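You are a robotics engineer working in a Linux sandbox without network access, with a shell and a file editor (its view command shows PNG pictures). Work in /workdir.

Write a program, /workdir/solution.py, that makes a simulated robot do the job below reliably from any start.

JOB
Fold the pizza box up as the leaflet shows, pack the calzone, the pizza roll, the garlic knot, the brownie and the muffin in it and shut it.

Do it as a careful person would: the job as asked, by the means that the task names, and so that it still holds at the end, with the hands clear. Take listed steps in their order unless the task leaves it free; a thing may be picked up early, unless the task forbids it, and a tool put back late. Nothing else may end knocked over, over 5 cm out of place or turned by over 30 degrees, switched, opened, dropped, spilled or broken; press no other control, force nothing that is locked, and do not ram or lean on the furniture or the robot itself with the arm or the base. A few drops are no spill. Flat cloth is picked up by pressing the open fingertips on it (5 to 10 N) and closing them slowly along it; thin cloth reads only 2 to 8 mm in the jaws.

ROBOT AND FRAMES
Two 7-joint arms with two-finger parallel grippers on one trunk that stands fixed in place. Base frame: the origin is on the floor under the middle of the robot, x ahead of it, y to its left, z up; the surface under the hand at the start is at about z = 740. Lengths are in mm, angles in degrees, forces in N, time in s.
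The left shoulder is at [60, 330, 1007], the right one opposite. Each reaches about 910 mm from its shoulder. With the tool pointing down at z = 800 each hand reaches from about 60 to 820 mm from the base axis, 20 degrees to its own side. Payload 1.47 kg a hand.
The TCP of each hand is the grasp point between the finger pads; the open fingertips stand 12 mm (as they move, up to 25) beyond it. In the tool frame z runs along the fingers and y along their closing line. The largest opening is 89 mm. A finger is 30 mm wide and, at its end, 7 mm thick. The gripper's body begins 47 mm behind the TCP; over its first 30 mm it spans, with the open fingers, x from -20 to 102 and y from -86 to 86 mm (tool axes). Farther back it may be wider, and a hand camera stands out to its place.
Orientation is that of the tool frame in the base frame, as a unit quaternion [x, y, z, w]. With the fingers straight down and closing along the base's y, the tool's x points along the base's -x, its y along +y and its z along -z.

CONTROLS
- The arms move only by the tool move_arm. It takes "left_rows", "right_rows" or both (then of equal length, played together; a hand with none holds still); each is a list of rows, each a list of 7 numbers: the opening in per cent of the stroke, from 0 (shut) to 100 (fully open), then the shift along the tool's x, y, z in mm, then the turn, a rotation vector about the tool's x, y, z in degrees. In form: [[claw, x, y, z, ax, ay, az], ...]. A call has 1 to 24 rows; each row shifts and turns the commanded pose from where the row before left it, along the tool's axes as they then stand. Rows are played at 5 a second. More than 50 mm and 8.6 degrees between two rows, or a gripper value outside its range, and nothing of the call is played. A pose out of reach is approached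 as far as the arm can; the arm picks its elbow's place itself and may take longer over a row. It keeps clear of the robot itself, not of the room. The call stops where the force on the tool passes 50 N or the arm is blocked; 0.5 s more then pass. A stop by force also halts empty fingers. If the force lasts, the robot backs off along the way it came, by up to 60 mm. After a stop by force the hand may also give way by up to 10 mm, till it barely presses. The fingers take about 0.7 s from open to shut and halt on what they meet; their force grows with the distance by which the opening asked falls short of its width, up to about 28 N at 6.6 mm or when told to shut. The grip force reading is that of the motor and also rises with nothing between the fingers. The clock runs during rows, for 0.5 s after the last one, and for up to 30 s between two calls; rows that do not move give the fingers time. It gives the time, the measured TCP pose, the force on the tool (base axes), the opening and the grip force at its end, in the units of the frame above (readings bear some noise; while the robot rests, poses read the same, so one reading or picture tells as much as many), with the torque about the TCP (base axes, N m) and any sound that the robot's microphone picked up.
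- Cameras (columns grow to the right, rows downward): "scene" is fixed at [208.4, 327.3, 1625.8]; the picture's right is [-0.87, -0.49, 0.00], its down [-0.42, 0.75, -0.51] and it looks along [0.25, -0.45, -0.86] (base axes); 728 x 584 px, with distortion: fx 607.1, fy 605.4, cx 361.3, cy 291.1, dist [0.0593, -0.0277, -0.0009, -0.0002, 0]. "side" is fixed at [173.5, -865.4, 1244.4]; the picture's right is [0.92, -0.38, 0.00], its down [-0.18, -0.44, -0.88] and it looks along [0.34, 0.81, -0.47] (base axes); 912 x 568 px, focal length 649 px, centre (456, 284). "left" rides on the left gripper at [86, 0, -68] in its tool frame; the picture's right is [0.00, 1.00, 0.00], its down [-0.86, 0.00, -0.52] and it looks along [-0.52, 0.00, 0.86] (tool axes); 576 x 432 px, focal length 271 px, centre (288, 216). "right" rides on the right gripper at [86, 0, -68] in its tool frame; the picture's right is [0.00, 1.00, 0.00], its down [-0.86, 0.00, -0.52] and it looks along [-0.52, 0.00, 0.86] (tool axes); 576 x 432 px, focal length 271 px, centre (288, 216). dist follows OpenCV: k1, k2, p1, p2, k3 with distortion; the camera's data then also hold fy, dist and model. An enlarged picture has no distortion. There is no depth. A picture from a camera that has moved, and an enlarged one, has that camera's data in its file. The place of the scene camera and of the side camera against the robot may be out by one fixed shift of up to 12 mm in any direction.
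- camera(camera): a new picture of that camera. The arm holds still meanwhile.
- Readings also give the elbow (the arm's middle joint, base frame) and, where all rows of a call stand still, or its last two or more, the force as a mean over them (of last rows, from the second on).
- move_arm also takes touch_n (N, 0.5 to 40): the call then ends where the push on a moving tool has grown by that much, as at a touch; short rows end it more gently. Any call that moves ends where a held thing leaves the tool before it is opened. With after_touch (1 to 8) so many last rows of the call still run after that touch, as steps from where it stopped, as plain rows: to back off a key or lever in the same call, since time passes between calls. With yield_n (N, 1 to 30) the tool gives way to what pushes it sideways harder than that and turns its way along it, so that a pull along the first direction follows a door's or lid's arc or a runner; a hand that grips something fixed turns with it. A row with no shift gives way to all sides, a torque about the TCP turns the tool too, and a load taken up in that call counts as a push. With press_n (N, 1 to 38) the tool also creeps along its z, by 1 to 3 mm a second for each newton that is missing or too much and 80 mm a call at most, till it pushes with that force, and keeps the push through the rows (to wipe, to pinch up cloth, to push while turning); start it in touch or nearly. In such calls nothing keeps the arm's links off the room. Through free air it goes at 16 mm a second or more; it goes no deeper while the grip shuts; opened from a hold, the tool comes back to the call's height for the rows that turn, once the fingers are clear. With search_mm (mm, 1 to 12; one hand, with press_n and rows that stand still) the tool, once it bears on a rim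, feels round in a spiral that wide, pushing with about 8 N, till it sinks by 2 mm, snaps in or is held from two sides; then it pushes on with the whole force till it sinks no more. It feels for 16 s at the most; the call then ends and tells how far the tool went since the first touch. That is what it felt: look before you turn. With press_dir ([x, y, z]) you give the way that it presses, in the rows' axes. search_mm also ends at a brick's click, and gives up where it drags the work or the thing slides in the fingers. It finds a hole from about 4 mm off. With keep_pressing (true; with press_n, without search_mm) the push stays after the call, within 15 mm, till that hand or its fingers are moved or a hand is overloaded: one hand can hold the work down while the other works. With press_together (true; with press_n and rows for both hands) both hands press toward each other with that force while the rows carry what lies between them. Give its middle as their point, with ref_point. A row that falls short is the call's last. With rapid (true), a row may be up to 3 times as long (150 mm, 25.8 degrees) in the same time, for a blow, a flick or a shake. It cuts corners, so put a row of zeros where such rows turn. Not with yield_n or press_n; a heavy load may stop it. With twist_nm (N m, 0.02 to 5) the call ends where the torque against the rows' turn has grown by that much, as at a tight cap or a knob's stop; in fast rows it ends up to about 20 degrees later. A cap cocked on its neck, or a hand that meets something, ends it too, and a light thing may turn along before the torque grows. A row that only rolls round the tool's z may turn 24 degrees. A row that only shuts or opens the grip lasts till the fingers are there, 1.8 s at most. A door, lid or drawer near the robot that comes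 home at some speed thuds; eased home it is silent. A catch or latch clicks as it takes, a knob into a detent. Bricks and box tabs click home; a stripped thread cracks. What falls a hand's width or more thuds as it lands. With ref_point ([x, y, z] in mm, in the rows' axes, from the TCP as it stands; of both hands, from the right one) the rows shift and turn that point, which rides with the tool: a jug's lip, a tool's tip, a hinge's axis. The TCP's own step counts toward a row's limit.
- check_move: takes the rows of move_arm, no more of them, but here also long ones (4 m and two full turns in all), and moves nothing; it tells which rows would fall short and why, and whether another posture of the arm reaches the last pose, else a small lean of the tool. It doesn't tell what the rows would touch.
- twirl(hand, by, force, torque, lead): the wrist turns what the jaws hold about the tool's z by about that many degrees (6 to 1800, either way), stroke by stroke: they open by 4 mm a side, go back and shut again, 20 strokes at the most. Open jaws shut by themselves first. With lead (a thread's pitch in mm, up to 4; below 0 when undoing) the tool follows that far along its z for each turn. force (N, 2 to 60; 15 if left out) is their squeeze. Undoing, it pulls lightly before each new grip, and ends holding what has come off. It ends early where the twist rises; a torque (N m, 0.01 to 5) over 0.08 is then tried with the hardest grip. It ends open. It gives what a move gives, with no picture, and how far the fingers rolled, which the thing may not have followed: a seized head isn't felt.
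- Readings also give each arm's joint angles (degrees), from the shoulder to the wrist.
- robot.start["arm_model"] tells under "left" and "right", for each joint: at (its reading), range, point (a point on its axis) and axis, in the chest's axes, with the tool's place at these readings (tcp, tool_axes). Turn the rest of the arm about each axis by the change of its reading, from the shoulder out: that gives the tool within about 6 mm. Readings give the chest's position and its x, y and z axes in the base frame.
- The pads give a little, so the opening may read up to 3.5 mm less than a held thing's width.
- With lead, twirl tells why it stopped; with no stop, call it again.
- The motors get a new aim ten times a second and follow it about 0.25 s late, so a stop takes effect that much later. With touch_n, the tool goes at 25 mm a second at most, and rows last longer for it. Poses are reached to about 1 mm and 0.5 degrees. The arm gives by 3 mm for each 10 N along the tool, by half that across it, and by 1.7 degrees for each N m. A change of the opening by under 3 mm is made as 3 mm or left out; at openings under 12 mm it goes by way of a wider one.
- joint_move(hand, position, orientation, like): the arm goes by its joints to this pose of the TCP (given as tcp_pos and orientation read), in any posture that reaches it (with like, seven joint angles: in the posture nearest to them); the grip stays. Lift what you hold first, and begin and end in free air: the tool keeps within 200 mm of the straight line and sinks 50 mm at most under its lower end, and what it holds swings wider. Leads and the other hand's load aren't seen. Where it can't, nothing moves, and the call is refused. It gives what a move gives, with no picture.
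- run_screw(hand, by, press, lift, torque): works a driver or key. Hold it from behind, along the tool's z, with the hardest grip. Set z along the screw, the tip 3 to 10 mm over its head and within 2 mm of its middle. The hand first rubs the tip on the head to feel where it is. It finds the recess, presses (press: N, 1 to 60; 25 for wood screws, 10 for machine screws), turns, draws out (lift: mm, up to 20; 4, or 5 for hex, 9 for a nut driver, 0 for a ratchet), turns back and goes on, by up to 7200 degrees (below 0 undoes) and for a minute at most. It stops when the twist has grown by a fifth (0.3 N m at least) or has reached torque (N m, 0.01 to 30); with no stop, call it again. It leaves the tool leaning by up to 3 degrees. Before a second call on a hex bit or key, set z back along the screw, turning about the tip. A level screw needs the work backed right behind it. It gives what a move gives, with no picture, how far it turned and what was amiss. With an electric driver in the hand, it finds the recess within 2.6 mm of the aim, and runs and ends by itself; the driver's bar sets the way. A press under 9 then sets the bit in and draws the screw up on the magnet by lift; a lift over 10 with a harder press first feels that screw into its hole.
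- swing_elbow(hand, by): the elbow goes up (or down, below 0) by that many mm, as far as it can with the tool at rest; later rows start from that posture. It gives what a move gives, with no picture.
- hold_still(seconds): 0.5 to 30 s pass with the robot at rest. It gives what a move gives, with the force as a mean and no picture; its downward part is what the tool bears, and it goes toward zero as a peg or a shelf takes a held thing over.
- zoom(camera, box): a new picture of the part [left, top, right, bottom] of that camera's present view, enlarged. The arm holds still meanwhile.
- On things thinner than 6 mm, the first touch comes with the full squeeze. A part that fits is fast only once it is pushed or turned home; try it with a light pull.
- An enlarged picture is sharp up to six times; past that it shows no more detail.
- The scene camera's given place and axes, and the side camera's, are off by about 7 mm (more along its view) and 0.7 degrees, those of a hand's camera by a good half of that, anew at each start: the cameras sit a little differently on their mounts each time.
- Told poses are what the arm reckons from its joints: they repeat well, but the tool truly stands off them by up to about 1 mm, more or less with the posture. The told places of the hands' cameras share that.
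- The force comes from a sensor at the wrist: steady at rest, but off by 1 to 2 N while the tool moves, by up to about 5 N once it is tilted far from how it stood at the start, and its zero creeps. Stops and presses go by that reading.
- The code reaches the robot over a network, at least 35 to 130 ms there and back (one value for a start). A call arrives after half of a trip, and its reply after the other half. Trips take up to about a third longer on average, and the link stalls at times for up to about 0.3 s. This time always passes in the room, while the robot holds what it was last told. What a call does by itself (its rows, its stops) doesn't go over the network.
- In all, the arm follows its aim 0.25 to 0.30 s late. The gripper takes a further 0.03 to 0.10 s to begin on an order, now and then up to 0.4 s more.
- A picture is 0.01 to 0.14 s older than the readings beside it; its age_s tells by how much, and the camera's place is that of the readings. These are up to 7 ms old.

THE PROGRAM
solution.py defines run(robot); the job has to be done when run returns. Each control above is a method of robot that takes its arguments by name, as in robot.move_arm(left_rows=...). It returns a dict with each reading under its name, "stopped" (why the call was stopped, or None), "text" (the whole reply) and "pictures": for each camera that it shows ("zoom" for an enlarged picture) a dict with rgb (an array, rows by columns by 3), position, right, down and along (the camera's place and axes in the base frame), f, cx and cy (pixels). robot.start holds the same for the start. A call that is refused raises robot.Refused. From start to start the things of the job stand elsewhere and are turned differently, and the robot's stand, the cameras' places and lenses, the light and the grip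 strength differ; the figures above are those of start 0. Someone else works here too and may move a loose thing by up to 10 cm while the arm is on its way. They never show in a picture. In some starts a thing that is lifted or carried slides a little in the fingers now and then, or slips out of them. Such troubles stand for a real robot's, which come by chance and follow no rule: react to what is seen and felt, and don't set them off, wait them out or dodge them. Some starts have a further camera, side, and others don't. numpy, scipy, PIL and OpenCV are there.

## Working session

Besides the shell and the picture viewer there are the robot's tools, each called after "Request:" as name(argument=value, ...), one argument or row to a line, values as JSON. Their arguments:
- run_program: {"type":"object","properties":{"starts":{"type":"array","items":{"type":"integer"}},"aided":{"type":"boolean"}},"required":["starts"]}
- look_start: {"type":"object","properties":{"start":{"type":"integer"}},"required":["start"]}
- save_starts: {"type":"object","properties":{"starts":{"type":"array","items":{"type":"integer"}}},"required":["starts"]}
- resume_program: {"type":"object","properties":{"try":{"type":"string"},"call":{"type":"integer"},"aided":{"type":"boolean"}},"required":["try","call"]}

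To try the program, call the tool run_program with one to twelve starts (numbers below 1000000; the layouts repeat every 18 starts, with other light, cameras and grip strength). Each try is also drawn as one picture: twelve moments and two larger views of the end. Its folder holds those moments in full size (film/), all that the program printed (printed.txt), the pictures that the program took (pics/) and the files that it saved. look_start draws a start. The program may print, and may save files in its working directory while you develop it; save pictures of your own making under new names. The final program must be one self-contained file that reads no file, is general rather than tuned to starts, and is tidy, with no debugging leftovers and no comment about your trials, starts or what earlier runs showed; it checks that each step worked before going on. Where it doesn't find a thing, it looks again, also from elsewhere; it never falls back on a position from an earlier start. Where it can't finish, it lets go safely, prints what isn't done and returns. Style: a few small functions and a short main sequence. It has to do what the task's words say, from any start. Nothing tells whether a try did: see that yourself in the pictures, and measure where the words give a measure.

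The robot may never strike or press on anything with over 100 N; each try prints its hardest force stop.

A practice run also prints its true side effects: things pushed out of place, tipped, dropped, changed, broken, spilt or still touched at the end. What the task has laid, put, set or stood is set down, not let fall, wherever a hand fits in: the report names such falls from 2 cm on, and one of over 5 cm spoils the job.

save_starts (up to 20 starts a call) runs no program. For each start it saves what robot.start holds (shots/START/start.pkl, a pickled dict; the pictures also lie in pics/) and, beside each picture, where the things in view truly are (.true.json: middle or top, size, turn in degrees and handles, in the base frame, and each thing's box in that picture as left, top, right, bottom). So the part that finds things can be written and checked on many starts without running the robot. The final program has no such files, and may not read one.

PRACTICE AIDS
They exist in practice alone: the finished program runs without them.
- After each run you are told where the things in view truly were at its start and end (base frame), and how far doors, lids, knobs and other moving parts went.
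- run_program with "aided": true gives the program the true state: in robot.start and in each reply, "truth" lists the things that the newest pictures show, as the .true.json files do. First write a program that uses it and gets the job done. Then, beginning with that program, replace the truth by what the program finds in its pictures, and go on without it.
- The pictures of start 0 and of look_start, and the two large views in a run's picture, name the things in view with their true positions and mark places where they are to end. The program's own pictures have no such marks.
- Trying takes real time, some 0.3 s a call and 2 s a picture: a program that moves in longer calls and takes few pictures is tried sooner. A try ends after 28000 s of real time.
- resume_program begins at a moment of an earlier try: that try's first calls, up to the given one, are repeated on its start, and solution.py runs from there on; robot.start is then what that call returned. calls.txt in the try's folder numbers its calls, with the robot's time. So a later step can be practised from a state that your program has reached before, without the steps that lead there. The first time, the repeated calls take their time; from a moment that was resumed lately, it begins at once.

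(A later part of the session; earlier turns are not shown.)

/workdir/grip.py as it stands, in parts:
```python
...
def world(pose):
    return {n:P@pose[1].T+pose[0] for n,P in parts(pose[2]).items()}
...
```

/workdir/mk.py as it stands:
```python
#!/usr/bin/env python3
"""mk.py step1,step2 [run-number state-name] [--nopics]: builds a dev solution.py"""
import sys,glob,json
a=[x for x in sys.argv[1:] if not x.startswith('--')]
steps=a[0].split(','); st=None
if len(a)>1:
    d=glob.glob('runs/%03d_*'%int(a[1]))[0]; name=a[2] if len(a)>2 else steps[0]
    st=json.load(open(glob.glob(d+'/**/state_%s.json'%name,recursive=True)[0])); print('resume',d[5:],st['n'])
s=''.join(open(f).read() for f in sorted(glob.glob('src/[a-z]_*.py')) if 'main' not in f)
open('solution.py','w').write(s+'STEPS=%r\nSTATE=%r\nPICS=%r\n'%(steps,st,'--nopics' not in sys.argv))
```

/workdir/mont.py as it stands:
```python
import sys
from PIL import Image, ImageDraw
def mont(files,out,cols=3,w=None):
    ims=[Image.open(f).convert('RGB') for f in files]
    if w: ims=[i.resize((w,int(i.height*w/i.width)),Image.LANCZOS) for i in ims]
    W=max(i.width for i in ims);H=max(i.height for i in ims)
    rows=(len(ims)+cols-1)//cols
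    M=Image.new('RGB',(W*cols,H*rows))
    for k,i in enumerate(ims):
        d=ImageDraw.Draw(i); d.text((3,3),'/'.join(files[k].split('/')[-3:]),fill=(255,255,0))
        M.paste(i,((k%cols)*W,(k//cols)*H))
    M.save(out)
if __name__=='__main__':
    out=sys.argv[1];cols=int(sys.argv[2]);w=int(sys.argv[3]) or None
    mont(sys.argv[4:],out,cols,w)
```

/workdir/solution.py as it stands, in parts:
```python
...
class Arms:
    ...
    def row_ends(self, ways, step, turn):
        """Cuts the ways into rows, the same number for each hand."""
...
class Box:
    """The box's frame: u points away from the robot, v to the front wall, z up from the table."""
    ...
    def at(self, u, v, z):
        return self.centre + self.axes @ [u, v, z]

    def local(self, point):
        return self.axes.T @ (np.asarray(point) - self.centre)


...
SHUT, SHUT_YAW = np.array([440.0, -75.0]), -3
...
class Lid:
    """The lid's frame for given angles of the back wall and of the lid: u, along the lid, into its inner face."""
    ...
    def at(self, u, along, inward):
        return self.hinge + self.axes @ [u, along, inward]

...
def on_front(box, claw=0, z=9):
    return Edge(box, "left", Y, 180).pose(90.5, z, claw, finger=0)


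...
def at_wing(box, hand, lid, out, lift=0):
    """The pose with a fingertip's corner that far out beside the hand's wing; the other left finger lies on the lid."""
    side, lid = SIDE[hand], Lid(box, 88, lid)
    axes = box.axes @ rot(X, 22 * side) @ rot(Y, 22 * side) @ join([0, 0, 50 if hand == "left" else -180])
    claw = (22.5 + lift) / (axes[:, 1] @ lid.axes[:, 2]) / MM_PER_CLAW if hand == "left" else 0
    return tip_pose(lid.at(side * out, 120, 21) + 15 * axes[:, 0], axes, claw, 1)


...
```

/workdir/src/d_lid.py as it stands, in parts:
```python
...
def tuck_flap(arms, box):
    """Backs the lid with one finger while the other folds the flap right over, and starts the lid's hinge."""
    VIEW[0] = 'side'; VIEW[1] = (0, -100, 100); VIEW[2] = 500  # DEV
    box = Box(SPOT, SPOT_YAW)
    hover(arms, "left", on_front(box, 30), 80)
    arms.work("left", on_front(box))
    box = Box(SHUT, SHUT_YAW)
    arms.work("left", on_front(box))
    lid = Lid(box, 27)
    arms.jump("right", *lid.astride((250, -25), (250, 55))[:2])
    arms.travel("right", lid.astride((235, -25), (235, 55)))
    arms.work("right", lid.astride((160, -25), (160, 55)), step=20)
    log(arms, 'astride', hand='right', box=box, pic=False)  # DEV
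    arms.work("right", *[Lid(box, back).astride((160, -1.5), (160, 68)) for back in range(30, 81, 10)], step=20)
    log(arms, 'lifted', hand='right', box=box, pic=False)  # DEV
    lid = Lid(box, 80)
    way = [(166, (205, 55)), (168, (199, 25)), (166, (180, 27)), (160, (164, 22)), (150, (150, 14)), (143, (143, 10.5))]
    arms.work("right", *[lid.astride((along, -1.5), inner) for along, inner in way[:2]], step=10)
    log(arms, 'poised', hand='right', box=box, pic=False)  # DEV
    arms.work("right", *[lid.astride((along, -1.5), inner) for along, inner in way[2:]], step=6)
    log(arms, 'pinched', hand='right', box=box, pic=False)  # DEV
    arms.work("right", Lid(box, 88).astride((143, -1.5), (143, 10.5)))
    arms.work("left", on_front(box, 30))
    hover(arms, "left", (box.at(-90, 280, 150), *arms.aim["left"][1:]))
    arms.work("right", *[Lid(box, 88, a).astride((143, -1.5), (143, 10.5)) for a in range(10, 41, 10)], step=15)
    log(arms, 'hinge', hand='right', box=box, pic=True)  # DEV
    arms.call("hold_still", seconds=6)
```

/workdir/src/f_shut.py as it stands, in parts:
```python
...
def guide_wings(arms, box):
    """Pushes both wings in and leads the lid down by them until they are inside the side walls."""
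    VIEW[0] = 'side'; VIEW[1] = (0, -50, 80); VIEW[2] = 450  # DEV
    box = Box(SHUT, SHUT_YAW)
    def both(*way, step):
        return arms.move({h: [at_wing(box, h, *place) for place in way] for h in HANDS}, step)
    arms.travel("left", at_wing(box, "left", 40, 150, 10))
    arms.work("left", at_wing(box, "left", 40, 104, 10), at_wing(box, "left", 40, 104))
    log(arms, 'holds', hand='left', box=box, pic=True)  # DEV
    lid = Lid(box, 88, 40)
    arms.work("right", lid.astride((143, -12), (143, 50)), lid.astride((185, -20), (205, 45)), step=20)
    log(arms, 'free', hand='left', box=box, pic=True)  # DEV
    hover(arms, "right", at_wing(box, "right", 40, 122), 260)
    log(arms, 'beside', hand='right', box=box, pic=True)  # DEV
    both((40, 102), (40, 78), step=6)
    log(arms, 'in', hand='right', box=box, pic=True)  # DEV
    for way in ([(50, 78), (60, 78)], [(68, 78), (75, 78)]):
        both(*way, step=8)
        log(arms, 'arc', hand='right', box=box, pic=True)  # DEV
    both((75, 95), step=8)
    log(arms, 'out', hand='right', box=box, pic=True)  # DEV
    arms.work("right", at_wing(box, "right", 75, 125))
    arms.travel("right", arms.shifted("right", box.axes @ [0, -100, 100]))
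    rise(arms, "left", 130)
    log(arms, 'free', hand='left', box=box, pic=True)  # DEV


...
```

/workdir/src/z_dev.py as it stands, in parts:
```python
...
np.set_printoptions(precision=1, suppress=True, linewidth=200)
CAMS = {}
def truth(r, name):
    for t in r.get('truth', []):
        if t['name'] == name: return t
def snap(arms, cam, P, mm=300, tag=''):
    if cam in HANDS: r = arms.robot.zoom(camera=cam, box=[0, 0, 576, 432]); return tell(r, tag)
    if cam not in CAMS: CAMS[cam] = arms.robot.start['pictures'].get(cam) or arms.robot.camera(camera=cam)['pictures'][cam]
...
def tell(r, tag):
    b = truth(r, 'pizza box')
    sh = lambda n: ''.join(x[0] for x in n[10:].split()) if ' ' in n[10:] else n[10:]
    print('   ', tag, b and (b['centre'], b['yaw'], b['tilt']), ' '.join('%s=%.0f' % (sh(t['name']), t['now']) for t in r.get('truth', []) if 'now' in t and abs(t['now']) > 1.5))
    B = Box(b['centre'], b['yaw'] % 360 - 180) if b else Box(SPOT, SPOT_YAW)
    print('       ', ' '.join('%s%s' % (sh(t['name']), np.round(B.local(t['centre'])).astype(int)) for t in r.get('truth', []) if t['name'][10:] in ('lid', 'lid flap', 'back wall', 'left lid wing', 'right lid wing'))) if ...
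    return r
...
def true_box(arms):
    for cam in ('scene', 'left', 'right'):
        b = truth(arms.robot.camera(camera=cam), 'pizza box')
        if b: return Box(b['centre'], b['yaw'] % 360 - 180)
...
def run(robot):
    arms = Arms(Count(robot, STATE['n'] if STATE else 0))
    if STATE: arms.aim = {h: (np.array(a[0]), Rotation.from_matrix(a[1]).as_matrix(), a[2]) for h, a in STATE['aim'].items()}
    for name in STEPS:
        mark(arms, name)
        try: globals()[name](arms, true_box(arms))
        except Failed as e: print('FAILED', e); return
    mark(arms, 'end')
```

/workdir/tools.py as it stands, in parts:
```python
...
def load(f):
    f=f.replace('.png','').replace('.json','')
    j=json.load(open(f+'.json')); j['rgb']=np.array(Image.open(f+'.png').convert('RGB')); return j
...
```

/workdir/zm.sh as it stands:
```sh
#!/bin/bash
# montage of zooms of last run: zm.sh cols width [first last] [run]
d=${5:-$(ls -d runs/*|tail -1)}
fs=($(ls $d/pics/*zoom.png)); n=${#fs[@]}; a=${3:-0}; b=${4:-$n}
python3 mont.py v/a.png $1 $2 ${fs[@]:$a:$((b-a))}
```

Request:
resume_program(
  try="038_start16",
  call=281,
  aided=true,
)

```text
start 16: the program ran to its end; ended at 463 s after 50 calls; force stops 0; side effects: none; picture: runs/045_start16/film.png
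truly, at the start (base frame, mm): pizza box middle [397.0, -127.0, 741.0], turned 165.0 degrees; calzone middle [320.0, 193.0, 764.0], turned -93.0 degrees; pizza box inside top [397.0, -129.0, 743.0], turned 165.0 degrees; pizza roll middle [422.0, 191.0, 763.0], turned -93.0 degrees; garlic knot middle [524.0, 186.0, 763.0], turned -93.0 degrees; brownie middle [368.0, 122.0, 763.0], turned -93.0 degrees; muffin middle [470.0, 117.0, 766.0], turned -93.0 degrees; dishtowel middle [677.0, 156.0, 768.0], its own corners [[634.0, 176.0, 741.0], [664.0, 237.0, 766.0], [632.0, 220.0, 768.0], [717.0, 38.0, 754.0]], 16% lying open; pizza box right side middle [291.0, -98.0, 741.0], turned to 0.0 degrees (shut 90.0, open 0.0); pizza box back wall middle [367.0, -239.0, 741.0], turned to -0.0 degrees (shut 90.0, open 0.0); bread board middle [420.0, 155.0, 746.0], turned -93.0 degrees; pizza box right back ear middle [260.0, -209.0, 741.0], turned to 0.0 degrees (shut 90.0, open 0.0); pizza box left side middle [504.0, -157.0, 741.0], turned to 0.0 degrees (shut 90.0, open 0.0); pizza box front wall middle [428.0, -16.0, 741.0], turned to -0.0 degrees (shut 90.0, open 0.0); pizza box right front ear middle [322.0, 16.0, 741.0], turned to -0.0 degrees (shut 90.0, open 0.0); pizza box wall top middle [435.0, 8.0, 741.0], turned to 0.0 degrees (shut 90.0, open 0.0)
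truly, at the end (base frame, mm): pizza box middle [440.0, -60.0, 741.0], turned 175.0 degrees; calzone middle [438.0, -61.0, 755.0], turned -98.0 degrees; pizza box inside top [440.0, -62.0, 743.0], turned 175.0 degrees; pizza roll middle [391.0, -99.0, 754.0], turned -93.0 degrees; garlic knot middle [478.0, -108.0, 754.0], turned -95.0 degrees; brownie middle [400.0, -14.0, 754.0], turned -95.0 degrees; muffin middle [486.0, -21.0, 757.0], turned -94.0 degrees; pizza box wall top middle [449.0, 31.0, 785.0], turned to 78.0 degrees (shut 90.0, open 0.0); pizza box lid middle [440.0, -65.0, 784.0], turned to 89.9 degrees (shut 90.0, open 0.0); pizza box lid flap middle [448.0, 20.0, 766.0], turned to 102.0 degrees (shut 90.0, open 0.0); pizza box inner wall middle [448.0, 27.0, 765.0], turned to 100.9 degrees (shut 90.0, open 0.0); pizza box front wall middle [449.0, 34.0, 763.0], turned to 89.5 degrees (shut 90.0, open 0.0); pizza box right front ear middle [387.0, 36.0, 763.0], turned to 89.5 degrees (shut 90.0, open 0.0); pizza box left front ear middle [511.0, 25.0, 763.0], turned to 89.5 degrees (shut 90.0, open 0.0); pizza box right lid wing middle [355.0, -54.0, 767.0], turned to 87.3 degrees (shut 90.0, open 0.0); pizza box left lid wing middle [525.0, -70.0, 767.0], turned to 87.3 degrees (shut 90.0, open 0.0)
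truly, parts that move: pizza box right side turns from 90 (shut) to 0 (open) degrees: 0 at the start, 0 to 88.6 on the way, 88.5 at the end; pizza box back wall turns from 90 (shut) to 0 (open) degrees: -0 at the start, -0 to 90.6 on the way, 90.6 at the end; pizza box right back ear turns from 90 (shut) to 0 (open) degrees: 0 at the start, 0 to 90 on the way, 90 at the end; pizza box left side turns from 90 (shut) to 0 (open) degrees: 0 at the start, 0 to 88.5 on the way, 88.4 at the end; pizza box front wall turns from 90 (shut) to 0 (open) degrees: -0 at the start, -0 to 89.6 on the way, 89.5 at the end; pizza box right front ear turns from 90 (shut) to 0 (open) degrees: -0 at the start, -0 to 89.5 on the way, 89.5 at the end; pizza box wall top turns from 90 (shut) to 0 (open) degrees: 0 at the start, 0 to 79.1 on the way, 78 at the end; pizza box left front ear turns from 90 (shut) to 0 (open) degrees: 89.5 at the start, 89.5 to 89.6 on the way, 89.5 at the end
el [ 288. -428. 1171.]
     ([444.0, -56.0, 742.0], 175.0, 0) llw=104 rlw=95 lid=30 lf=102 ls=88 rs=88 lbe=90 rbe=90 bw=90
        llw[ 79 -34 117] rlw[-84 -33 116] lid[ -1 -49 122] lf[ -2   9 187] bw[ -1 -94  24]
arc p [104.9   9.5 107.4] e [ 3.9 -1.5  1.4] F [5.9 0.7 0.5] w 0.0 O [-5.8  0.7  3.2] Rel [ 303. -416. 1156.]
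     ([442.0, -59.0, 741.0], 175.0, 0) llw=105 rlw=96 ls=88 lid=53 rs=88 lf=102 rbe=90 lbe=90 lfe=90
        llw[ 80 -11  87] rlw[-83  -9  86] lid[  0 -22  98] lf[  1  56 135]
arc p [104.2  17.   75.9] e [ 3.1 -2.1  0.7] F [5.1 0.3 0.5] w 0.0 O [-5.3 -0.4  3.1] Rel [ 313. -413. 1140.]
     ([442.0, -61.0, 742.0], 174.0, 0) llw=105 rlw=96 ls=88 rs=88 lid=70 lfe=90 rbe=90 lbe=90 lf=102
        llw[80 -2 60] rlw[-83  -2  60] lid[ -1 -10  75] lf[-1 76 87]
out p [117.6  18.8  74.8] e [-0.5 -0.2 -0.4] F [-0.6  0.3  0.7] w 0.0 O [0.3 0.  0.7] Rel [ 320. -404. 1132.]
     ([440.0, -60.0, 741.0], 175.0, 0) rlw=86 llw=86 ls=88 rs=88 lid=70 lfe=90 rbe=90 rfe=90 lbe=90
        rlw[-85   0  60] llw[86 -3 60] lid[  0 -10  75]
free p [-100.2   13.6  129.9] e [-0.   0.6 -0.1] F [0.1 0.1 0.6] w 36.5 O [-0.5  0.4  0.6] Rel [ 287. -434. 1169.]
     ([440.0, -60.0, 741.0], 175.0, 0) rlw=86 rs=88 lid=70 lf=102 rbe=90 rfe=90 llw=86 wt=78 bw=91
        rlw[-85   0  60] lid[  0 -10  75] lf[ 0 76 88] llw[86 -3 60] bw[ -1 -93  23]
== press_lid call 320 t 436.2
press p [ 0.2 50.3 85.3] e [0.2 0.3 0.9] F [0.6 0.2 3. ] w 0.0 O [-0.5  0.4  0.5] Rel [ 287. -434. 1169.]
     ([440.0, -60.0, 741.0], 175.0, 0) lf=102 wt=78 lid=84 iw=101 fw=90 rfe=90 lfe=90 rlw=87 llw=87
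        lf[ 1 81 45] lid[ 0 -5 53] rlw[-85   1  37] llw[85 -2 37]
press p [ 0.7 50.3 70. ] e [0.7 0.3 1.6] F [-0.   0.5  4.1] w 0.0 O [-0.4  0.3  0.5] Rel [ 287. -434. 1169.]
     ([440.0, -60.0, 741.0], 175.0, 0) wt=78 lf=102 iw=101 lid=90 fw=90 lfe=90 rfe=90 llw=87 rlw=87
        lf[ 1 80 27] lid[ 0 -5 44] llw[86 -3 28] rlw[-85  -1  28]
free p [  0.5  50.3 151.2] e [0.5 0.3 1.2] F [-0.1 -0.3  1.1] w 0.0 O [-0.5  0.3  0.5] Rel [ 287. -434. 1169.]
     ([440.0, -60.0, 741.0], 175.0, 0) wt=78 lid=90 lf=102 iw=101 fw=90 rfe=90 lfe=90 rlw=87 llw=87
        lid[ 0 -5 44] lf[ 1 80 26] rlw[-85  -1  27] llw[86 -3 27]
free p [  0.2  50.5 150.5] e [0.2 0.5 0.5] F [-0.1 -0.5  1. ] w 0.0 O [-0.7  0.3  0.5] Rel [ 287. -434. 1169.]
     ([440.0, -60.0, 741.0], 175.0, 0) wt=78 lid=90 lf=102 iw=101 fw=90 rfe=90 lfe=90 rlw=87 llw=87
        lid[ 0 -5 44] lf[ 1 80 26] rlw[-85  -1  27] llw[86 -3 27]
== end call 331 t 462.8
```

```bash
cd /workdir && ./zm.sh 4 450 1; head -12 $(ls -d runs/*|tail -1)/printed.txt
```

```text
== tuck_flap call 281 t 378.1
astride p [   0.3 -281.9  114.1] e [ 0.3 -0.4  0.2] F [-1.2  0.4  0.4] w 79.6 O [-1.3 -0.5  3.7] Rel [  -7. -620. 1004.]
lifted p [  1.6 -99.7 226.1] e [1.6 0.1 0.7] F [-0.2 -0.   0.5] w 69.5 O [ 0.5 -0.6  1.8] Rel [ 119. -500. 1244.]
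poised p [   1.  -142.5  239.4] e [ 1.  -0.3  0.7] F [-1.1 -0.1 -0.2] w 41.2 O [-1.3  0.3  4.5] Rel [  52. -623. 1059.]
STOPPED stopped in row 10 (right hand): the held thing left the tool; the commanded pose is now the measured one
pinched p [   0.7 -126.4  211.9] e [ 0.7 -0.2  1.7] F [-0.6 -0.9  3.9] w 12.3 O [-0.7  0.1  1.6] Rel [ 107. -517. 1234.]
hinge p [  0.8  12.4 175.2] e [0.8 0.8 1. ] F [0.5 1.  2.4] w 12.3 O [-0.2 -0.6  1. ] Rel [ 255. -268. 1223.]
     ([441.0, -66.0, 741.0], 177.0, 0) lf=166 lid=34 llw=60 rlw=60 wt=78 iw=101 ls=88 rs=89
        lf[  0   1 175] lid[ -1 -43 118] llw[ 93 -29 112] rlw[-94 -29 112]
== guide_wings call 299 t 410.8
STOPPED stopped in row 5 (right hand): the held thing left the tool; the commanded pose is now the measured one
holds p [-110.6  -16.8  156.6] e [ 0.  -0.3  0.5] F [ 0.3 -0.7  1. ] w 32.9 O [-0.5 -0.7  0.5] Rel [ 255. -270. 1224.]
```

View /workdir/v/a.png

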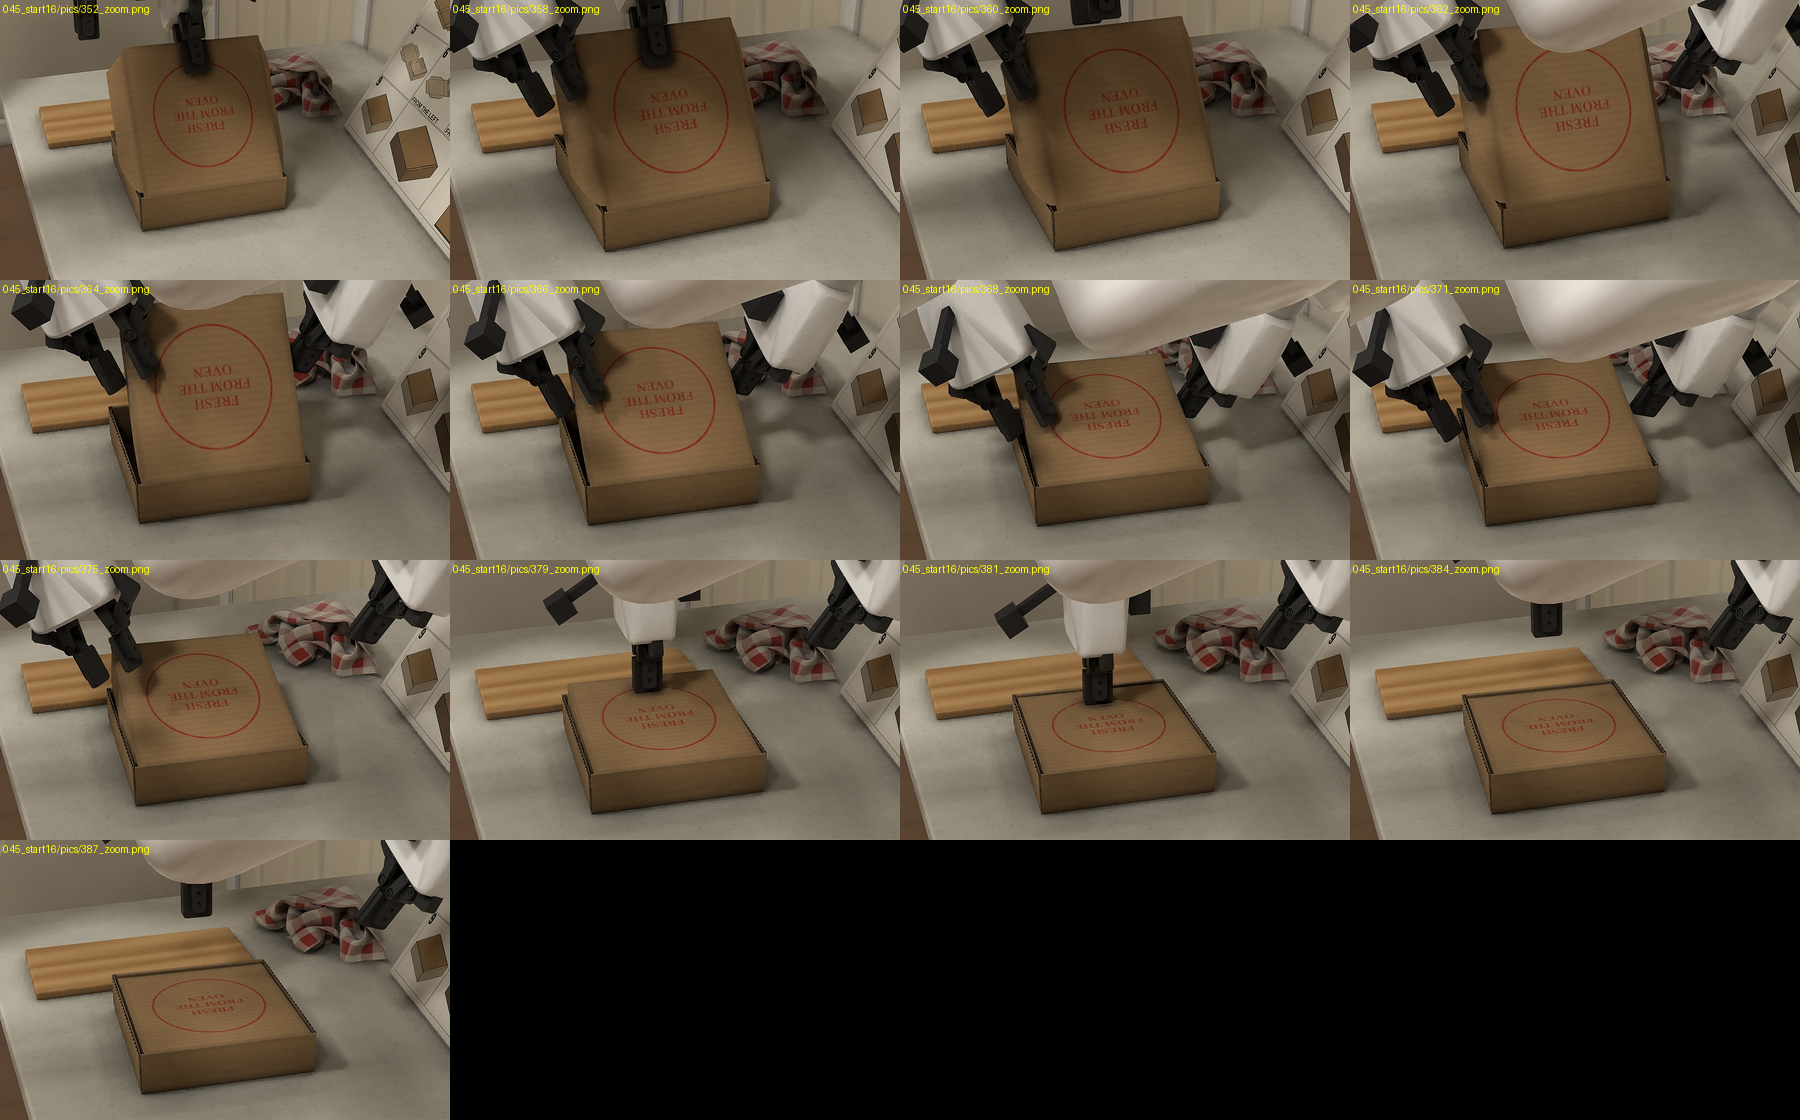

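```bash
cd /workdir && cp -r src src_045
sed -n 10,24p runs/045_start16/printed.txt
./mk.py ready,raise_far_wall,raise_near_wall,fold_back_ears,fold_front_ears,raise_front_wall,roll_front_wall,raise_back_wall,fold_far_wing,fold_near_wing,fold_flap,pack,tuck_flap,guide_wings,press_lid --nopics
python3 - <<'E'
import json,glob,numpy as np
for s in range(18):
    T=json.load(open(glob.glob('shots/%d/pics/*scene.true.json'%s)[0]))['things']
    b=[t for t in T if t['name']=='pizza box'][0]; c=np.array(b['centre'][:2]); y=b['yaw']%360-180
    R=np.array([[np.cos(np.radians(y)),-np.sin(np.radians(y))],[np.sin(np.radians(y)),np.cos(np.radians(y))]])
    print(s,c,y,'near',np.round(c+R@[-130,0]),'far',np.round(c+R@[130,0]),[ (t['centre'],t['yaw']) for t in T if 'leaflet' in t['name']], 'side' if glob.glob('shots/%d/pics/*side.png'%s) else '')
E
```

```text
== guide_wings call 299 t 410.8
STOPPED stopped in row 5 (right hand): the held thing left the tool; the commanded pose is now the measured one
holds p [-110.6  -16.8  156.6] e [ 0.  -0.3  0.5] F [ 0.3 -0.7  1. ] w 32.9 O [-0.5 -0.7  0.5] Rel [ 255. -270. 1224.]
     ([445.0, -66.0, 741.0], -179.0, 0) lf=168 rlw=50 lid=34 llw=60 rs=88 wt=78 rbe=90 iw=101 fw=90
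        lf[  0   2 175] rlw[-96 -30 113] lid[  0 -42 118] llw[ 93 -29 112]
free p [-110.7  -17.   156.7] e [-0.1 -0.5  0.6] F [ 0.1 -1.2  1.5] w 32.9 O [-0.2 -0.2  0.5] Rel [ 227. -301. 1251.]
     ([445.0, -65.0, 741.0], -179.0, 0) lf=102 rlw=50 lid=33 rs=88 llw=60 rbe=90 wt=78 iw=101 bw=91
        lf[  0  17 180] rlw[-95 -31 114] lid[  0 -44 119] llw[ 93 -31 113] bw[  0 -94  23]
beside p [145.  -11.3 142. ] e [-0.1  0.1  0.1] F [-0.3  0.5  0.6] w 0.0 O [-0.7 -0.7  1.6] Rel [ 311. -404. 1149.]
     ([448.0, -62.0, 741.0], 180.0, 0) rlw=50 llw=60 lid=30 lf=102 ls=88 rs=88 lbe=90 rbe=90 lfe=90
        rlw[-95 -35 117] llw[ 93 -35 116] lid[  0 -48 121] lf[  0  10 185]
in p [104.6 -13.1 142.4] e [ 3.6 -1.7  0.5] F [6.9 0.2 0.5] w 0.0 O [-6.6  0.1  2.2] Rel [ 288. -428. 1171.]
     ([444.0, -56.0, 742.0], 175.0, 0) llw=104 rlw=95 lid=30 lf=102 ls=88 rs=88 lbe=90 rbe=90 bw=90
        llw[ 79 -34 117] rlw[-84 -33 116] lid[ -1 -49 122] lf[ -2   9 187] bw[ -1 -94  24]
arc p [104.9   9.5 107.4] e [ 3.9 -1.5  1.4] F [5.9 0.7 0.5] w 0.0 O [-5.8  0.7  3.2] Rel [ 303. -416. 1156.]
0 [ 493. -127.] -14.0 near [367. -96.] far [ 619. -158.] [] side
1 [ 458. -161.] -4.0 near [ 328. -152.] far [ 588. -170.] [] side
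2 [ 448. -166.] -27.0 near [ 332. -107.] far [ 564. -225.] [] side
3 [ 438. -147.] -1.0 near [ 308. -145.] far [ 568. -149.] [] side
4 [ 351. -175.] 1.0 near [ 221. -177.] far [ 481. -173.] [([750.0, -191.0, 873.0], -88.0)] side
5 [ 374. -173.] -9.0 near [ 246. -153.] far [ 502. -193.] [] side
6 [ 459. -137.] -6.0 near [ 330. -123.] far [ 588. -151.] [] side
7 [ 450. -160.] -10.0 near [ 322. -137.] far [ 578. -183.] [] side
8 [ 516. -141.] -14.0 near [ 390. -110.] far [ 642. -172.] [] side
9 [ 476. -153.] -30.0 near [363. -88.] far [ 589. -218.] [] side
10 [ 467. -144.] -10.0 near [ 339. -121.] far [ 595. -167.] [] side
11 [ 474. -133.] -21.0 near [353. -86.] far [ 595. -180.] [] side
12 [486. -98.] -5.0 near [356. -87.] far [ 616. -109.] [] side
13 [ 430. -129.] 19.0 near [ 307. -171.] far [553. -87.] [] side
14 [ 438. -112.] -22.0 near [317. -63.] far [ 559. -161.] [] side
15 [ 364. -138.] -15.0 near [ 238. -104.] far [ 490. -172.] [] side
16 [ 397. -127.] -15.0 near [271. -93.] far [ 523. -161.] [] side
17 [379. -92.] 2.0 near [249. -97.] far [509. -87.] [] side
```

```bash
cd /workdir && sed -n 298,306p runs/045_start16/calls.txt; python3 - <<'E'
exec(open('solution.py').read())
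import grip
from scipy.spatial import cKDTree
box=Box(SHUT,SHUT_YAW); real=Box([441,-66],-3); lid=Lid(real,90,33)
W=np.array([lid.at(-84.5-d*.5,s,d*.866) for s in range(46,171,2) for d in range(0,34,2)])
Lp=np.array([lid.at(u,s,0) for s in range(0,179,3) for u in range(-84,85,3)])
class A(Arms):
    def __init__(s): s.aim={'left':(box.at(-90,280,150),on_front(box)[1],30)}
for p in A().row_ends({'left':[at_wing(box,'left',40,150,10),at_wing(box,'left',40,104,10),at_wing(box,'left',40,104)]},12,8)['left'][10:]:
    G=grip.world(p)
    print(box.local(p[0]),min((round(cKDTree(W).query(P)[0].min()),n) for n,P in G.items()),min((round(cKDTree(Lp).query(P)[0].min()),n) for n,P in G.items()))
E
```

```text
298 404.2 s zoom
299 410.8 s hold_still
300 410.8 s camera
301 416.0 s move_arm
302 418.1 s move_arm
303 419.7 s move_arm
304 419.8 s zoom
305 421.7 s move_arm
306 421.8 s zoom
[-113.5  164.4  153.4] (81, 'cam') (76, 'cam')
[-115.8  152.9  153.7] (70, 'cam') (65, 'cam')
[-118.2  141.3  154. ] (63, 'cam') (57, 'cam')
[-120.5  129.8  154.4] (61, 'cam') (55, 'cam')
[-122.9  118.2  154.7] (60, 'cam') (53, 'cam')
[-125.2  106.7  155. ] (59, 'cam') (53, 'cam')
[-127.6   95.1  155.4] (56, 'pad-') (54, 'cam')
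[-129.9   83.6  155.7] (43, 'pad-') (56, 'cam')
[-132.3   72.   156. ] (30, 'pad-') (56, 'link-')
[-134.6   60.4  156.4] (19, 'pad-') (42, 'link-')
[-136.9   48.9  156.7] (10, 'back-') (29, 'link-')
[-139.3   37.3  157. ] (5, 'back-') (21, 'link-')
[-141.6   25.8  157.4] (3, 'back-') (21, 'link-')
[-144.    14.2  157.7] (6, 'pad-') (19, 'link-')
[-146.3    2.7  158.1] (14, 'pad-') (23, 'link-')
[-148.7   -8.9  158.4] (23, 'pad-') (27, 'pad-')
[-151.   -20.4  158.7] (32, 'pad-') (32, 'pad-')
[-139.5  -20.4  158.7] (22, 'pad-') (22, 'pad-')
[-128.   -20.4  158.7] (14, 'pad-') (14, 'pad-')
[-116.5  -20.4  158.7] (10, 'pad-') (10, 'pad-')
[-105.   -20.4  158.7] (6, 'pad+') (9, 'pad-')
[-110.6  -16.5  156.1] (1, 'pad-') (1, 'pad-')
```

```bash
cd /workdir && python3 mont.py v/a.png 3 640 shots/{8,0,12}/pics/000_side.png shots/{8,4,9}/pics/000_scene.png; python3 - <<'E'
import json,glob,numpy as np
for s in range(18):
    L=[]
    for f in glob.glob('shots/%d/pics/*.true.json'%s):
        L+=[(t['name'],t['centre'],t['yaw'],t['size']) for t in json.load(open(f))['things'] if 'leaflet' in t['name']]
    print(s,L[:1])
E
```

```text
0 []
1 []
2 []
3 []
4 [('pizza box leaflet', [750.0, -191.0, 873.0], -88.0, [420.0, 193.0, 265.0])]
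5 []
6 []
7 []
8 []
9 []
10 []
11 []
12 []
13 []
14 []
15 []
16 []
17 []
```

View /workdir/v/a.png

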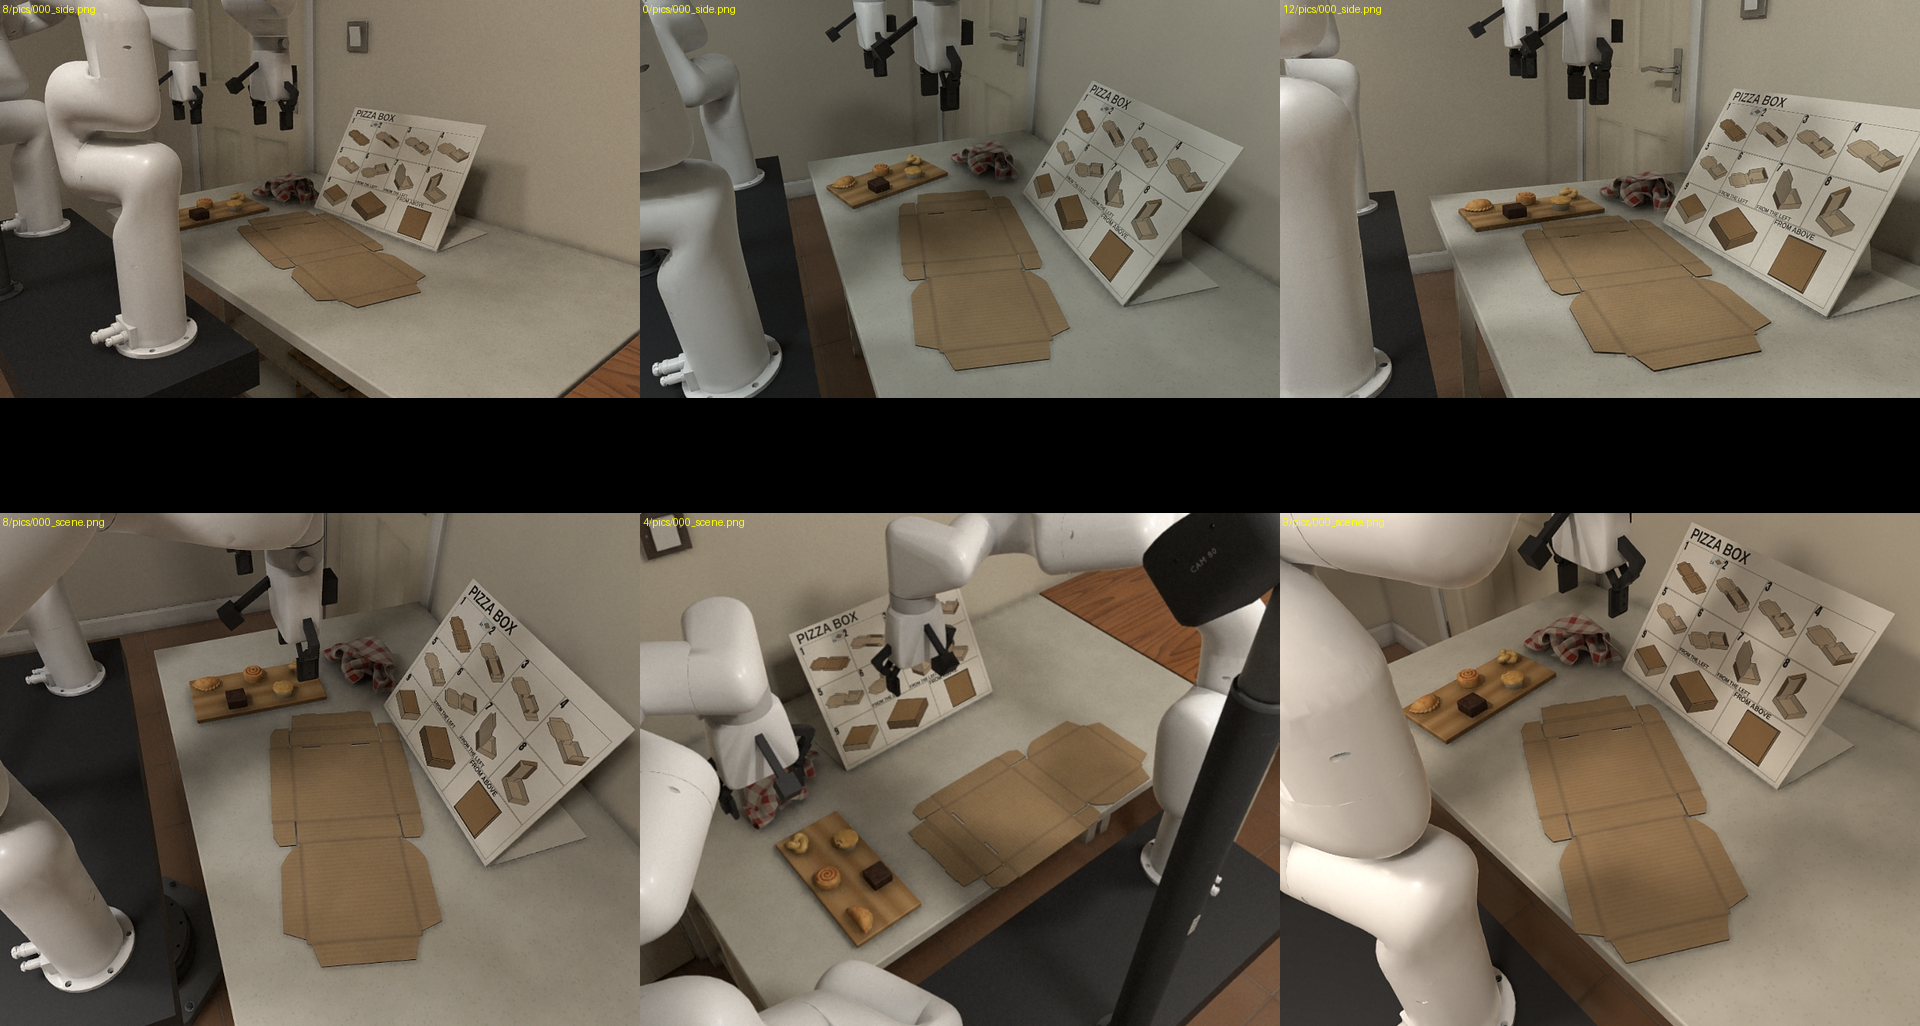

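```bash
cd /workdir && python3 - <<'E'
s=open('src/f_shut.py').read()
s=s.replace('at_wing(box, "left", 40, 150, 10)','at_wing(box, "left", 40, 180, 10)')
open('src/f_shut.py','w').write(s)
s=open('src/d_lid.py').read()
s=s.replace('box.at(-90, 280, 150)','box.at(-140, 250, 150)')
open('src/d_lid.py','w').write(s)
s=open('src/z_dev.py').read()
s=s.replace('''CAMS = {}
''','''CAMS = {}
import builtins
def print(*a):
    with open('log.txt', 'a') as f: builtins.print(*a, file=f)
    if str(a[0]).startswith(('FAILED', 'Not done', 'Done')) or 'end' in a: builtins.print(*a)
''')
s=s.replace('''        try: globals()[name](arms, true_box(arms))
''','''        try: globals()[name](arms, true_box(arms)); tell(arms.robot.camera(camera='side'), 'after')
''')
open('src/z_dev.py','w').write(s)
E
./mk.py ready,raise_far_wall,raise_near_wall,fold_back_ears,fold_front_ears,raise_front_wall,roll_front_wall,raise_back_wall,fold_far_wing,fold_near_wing,fold_flap,pack,tuck_flap,guide_wings,press_lid --nopics
```

```text
(no output)
```

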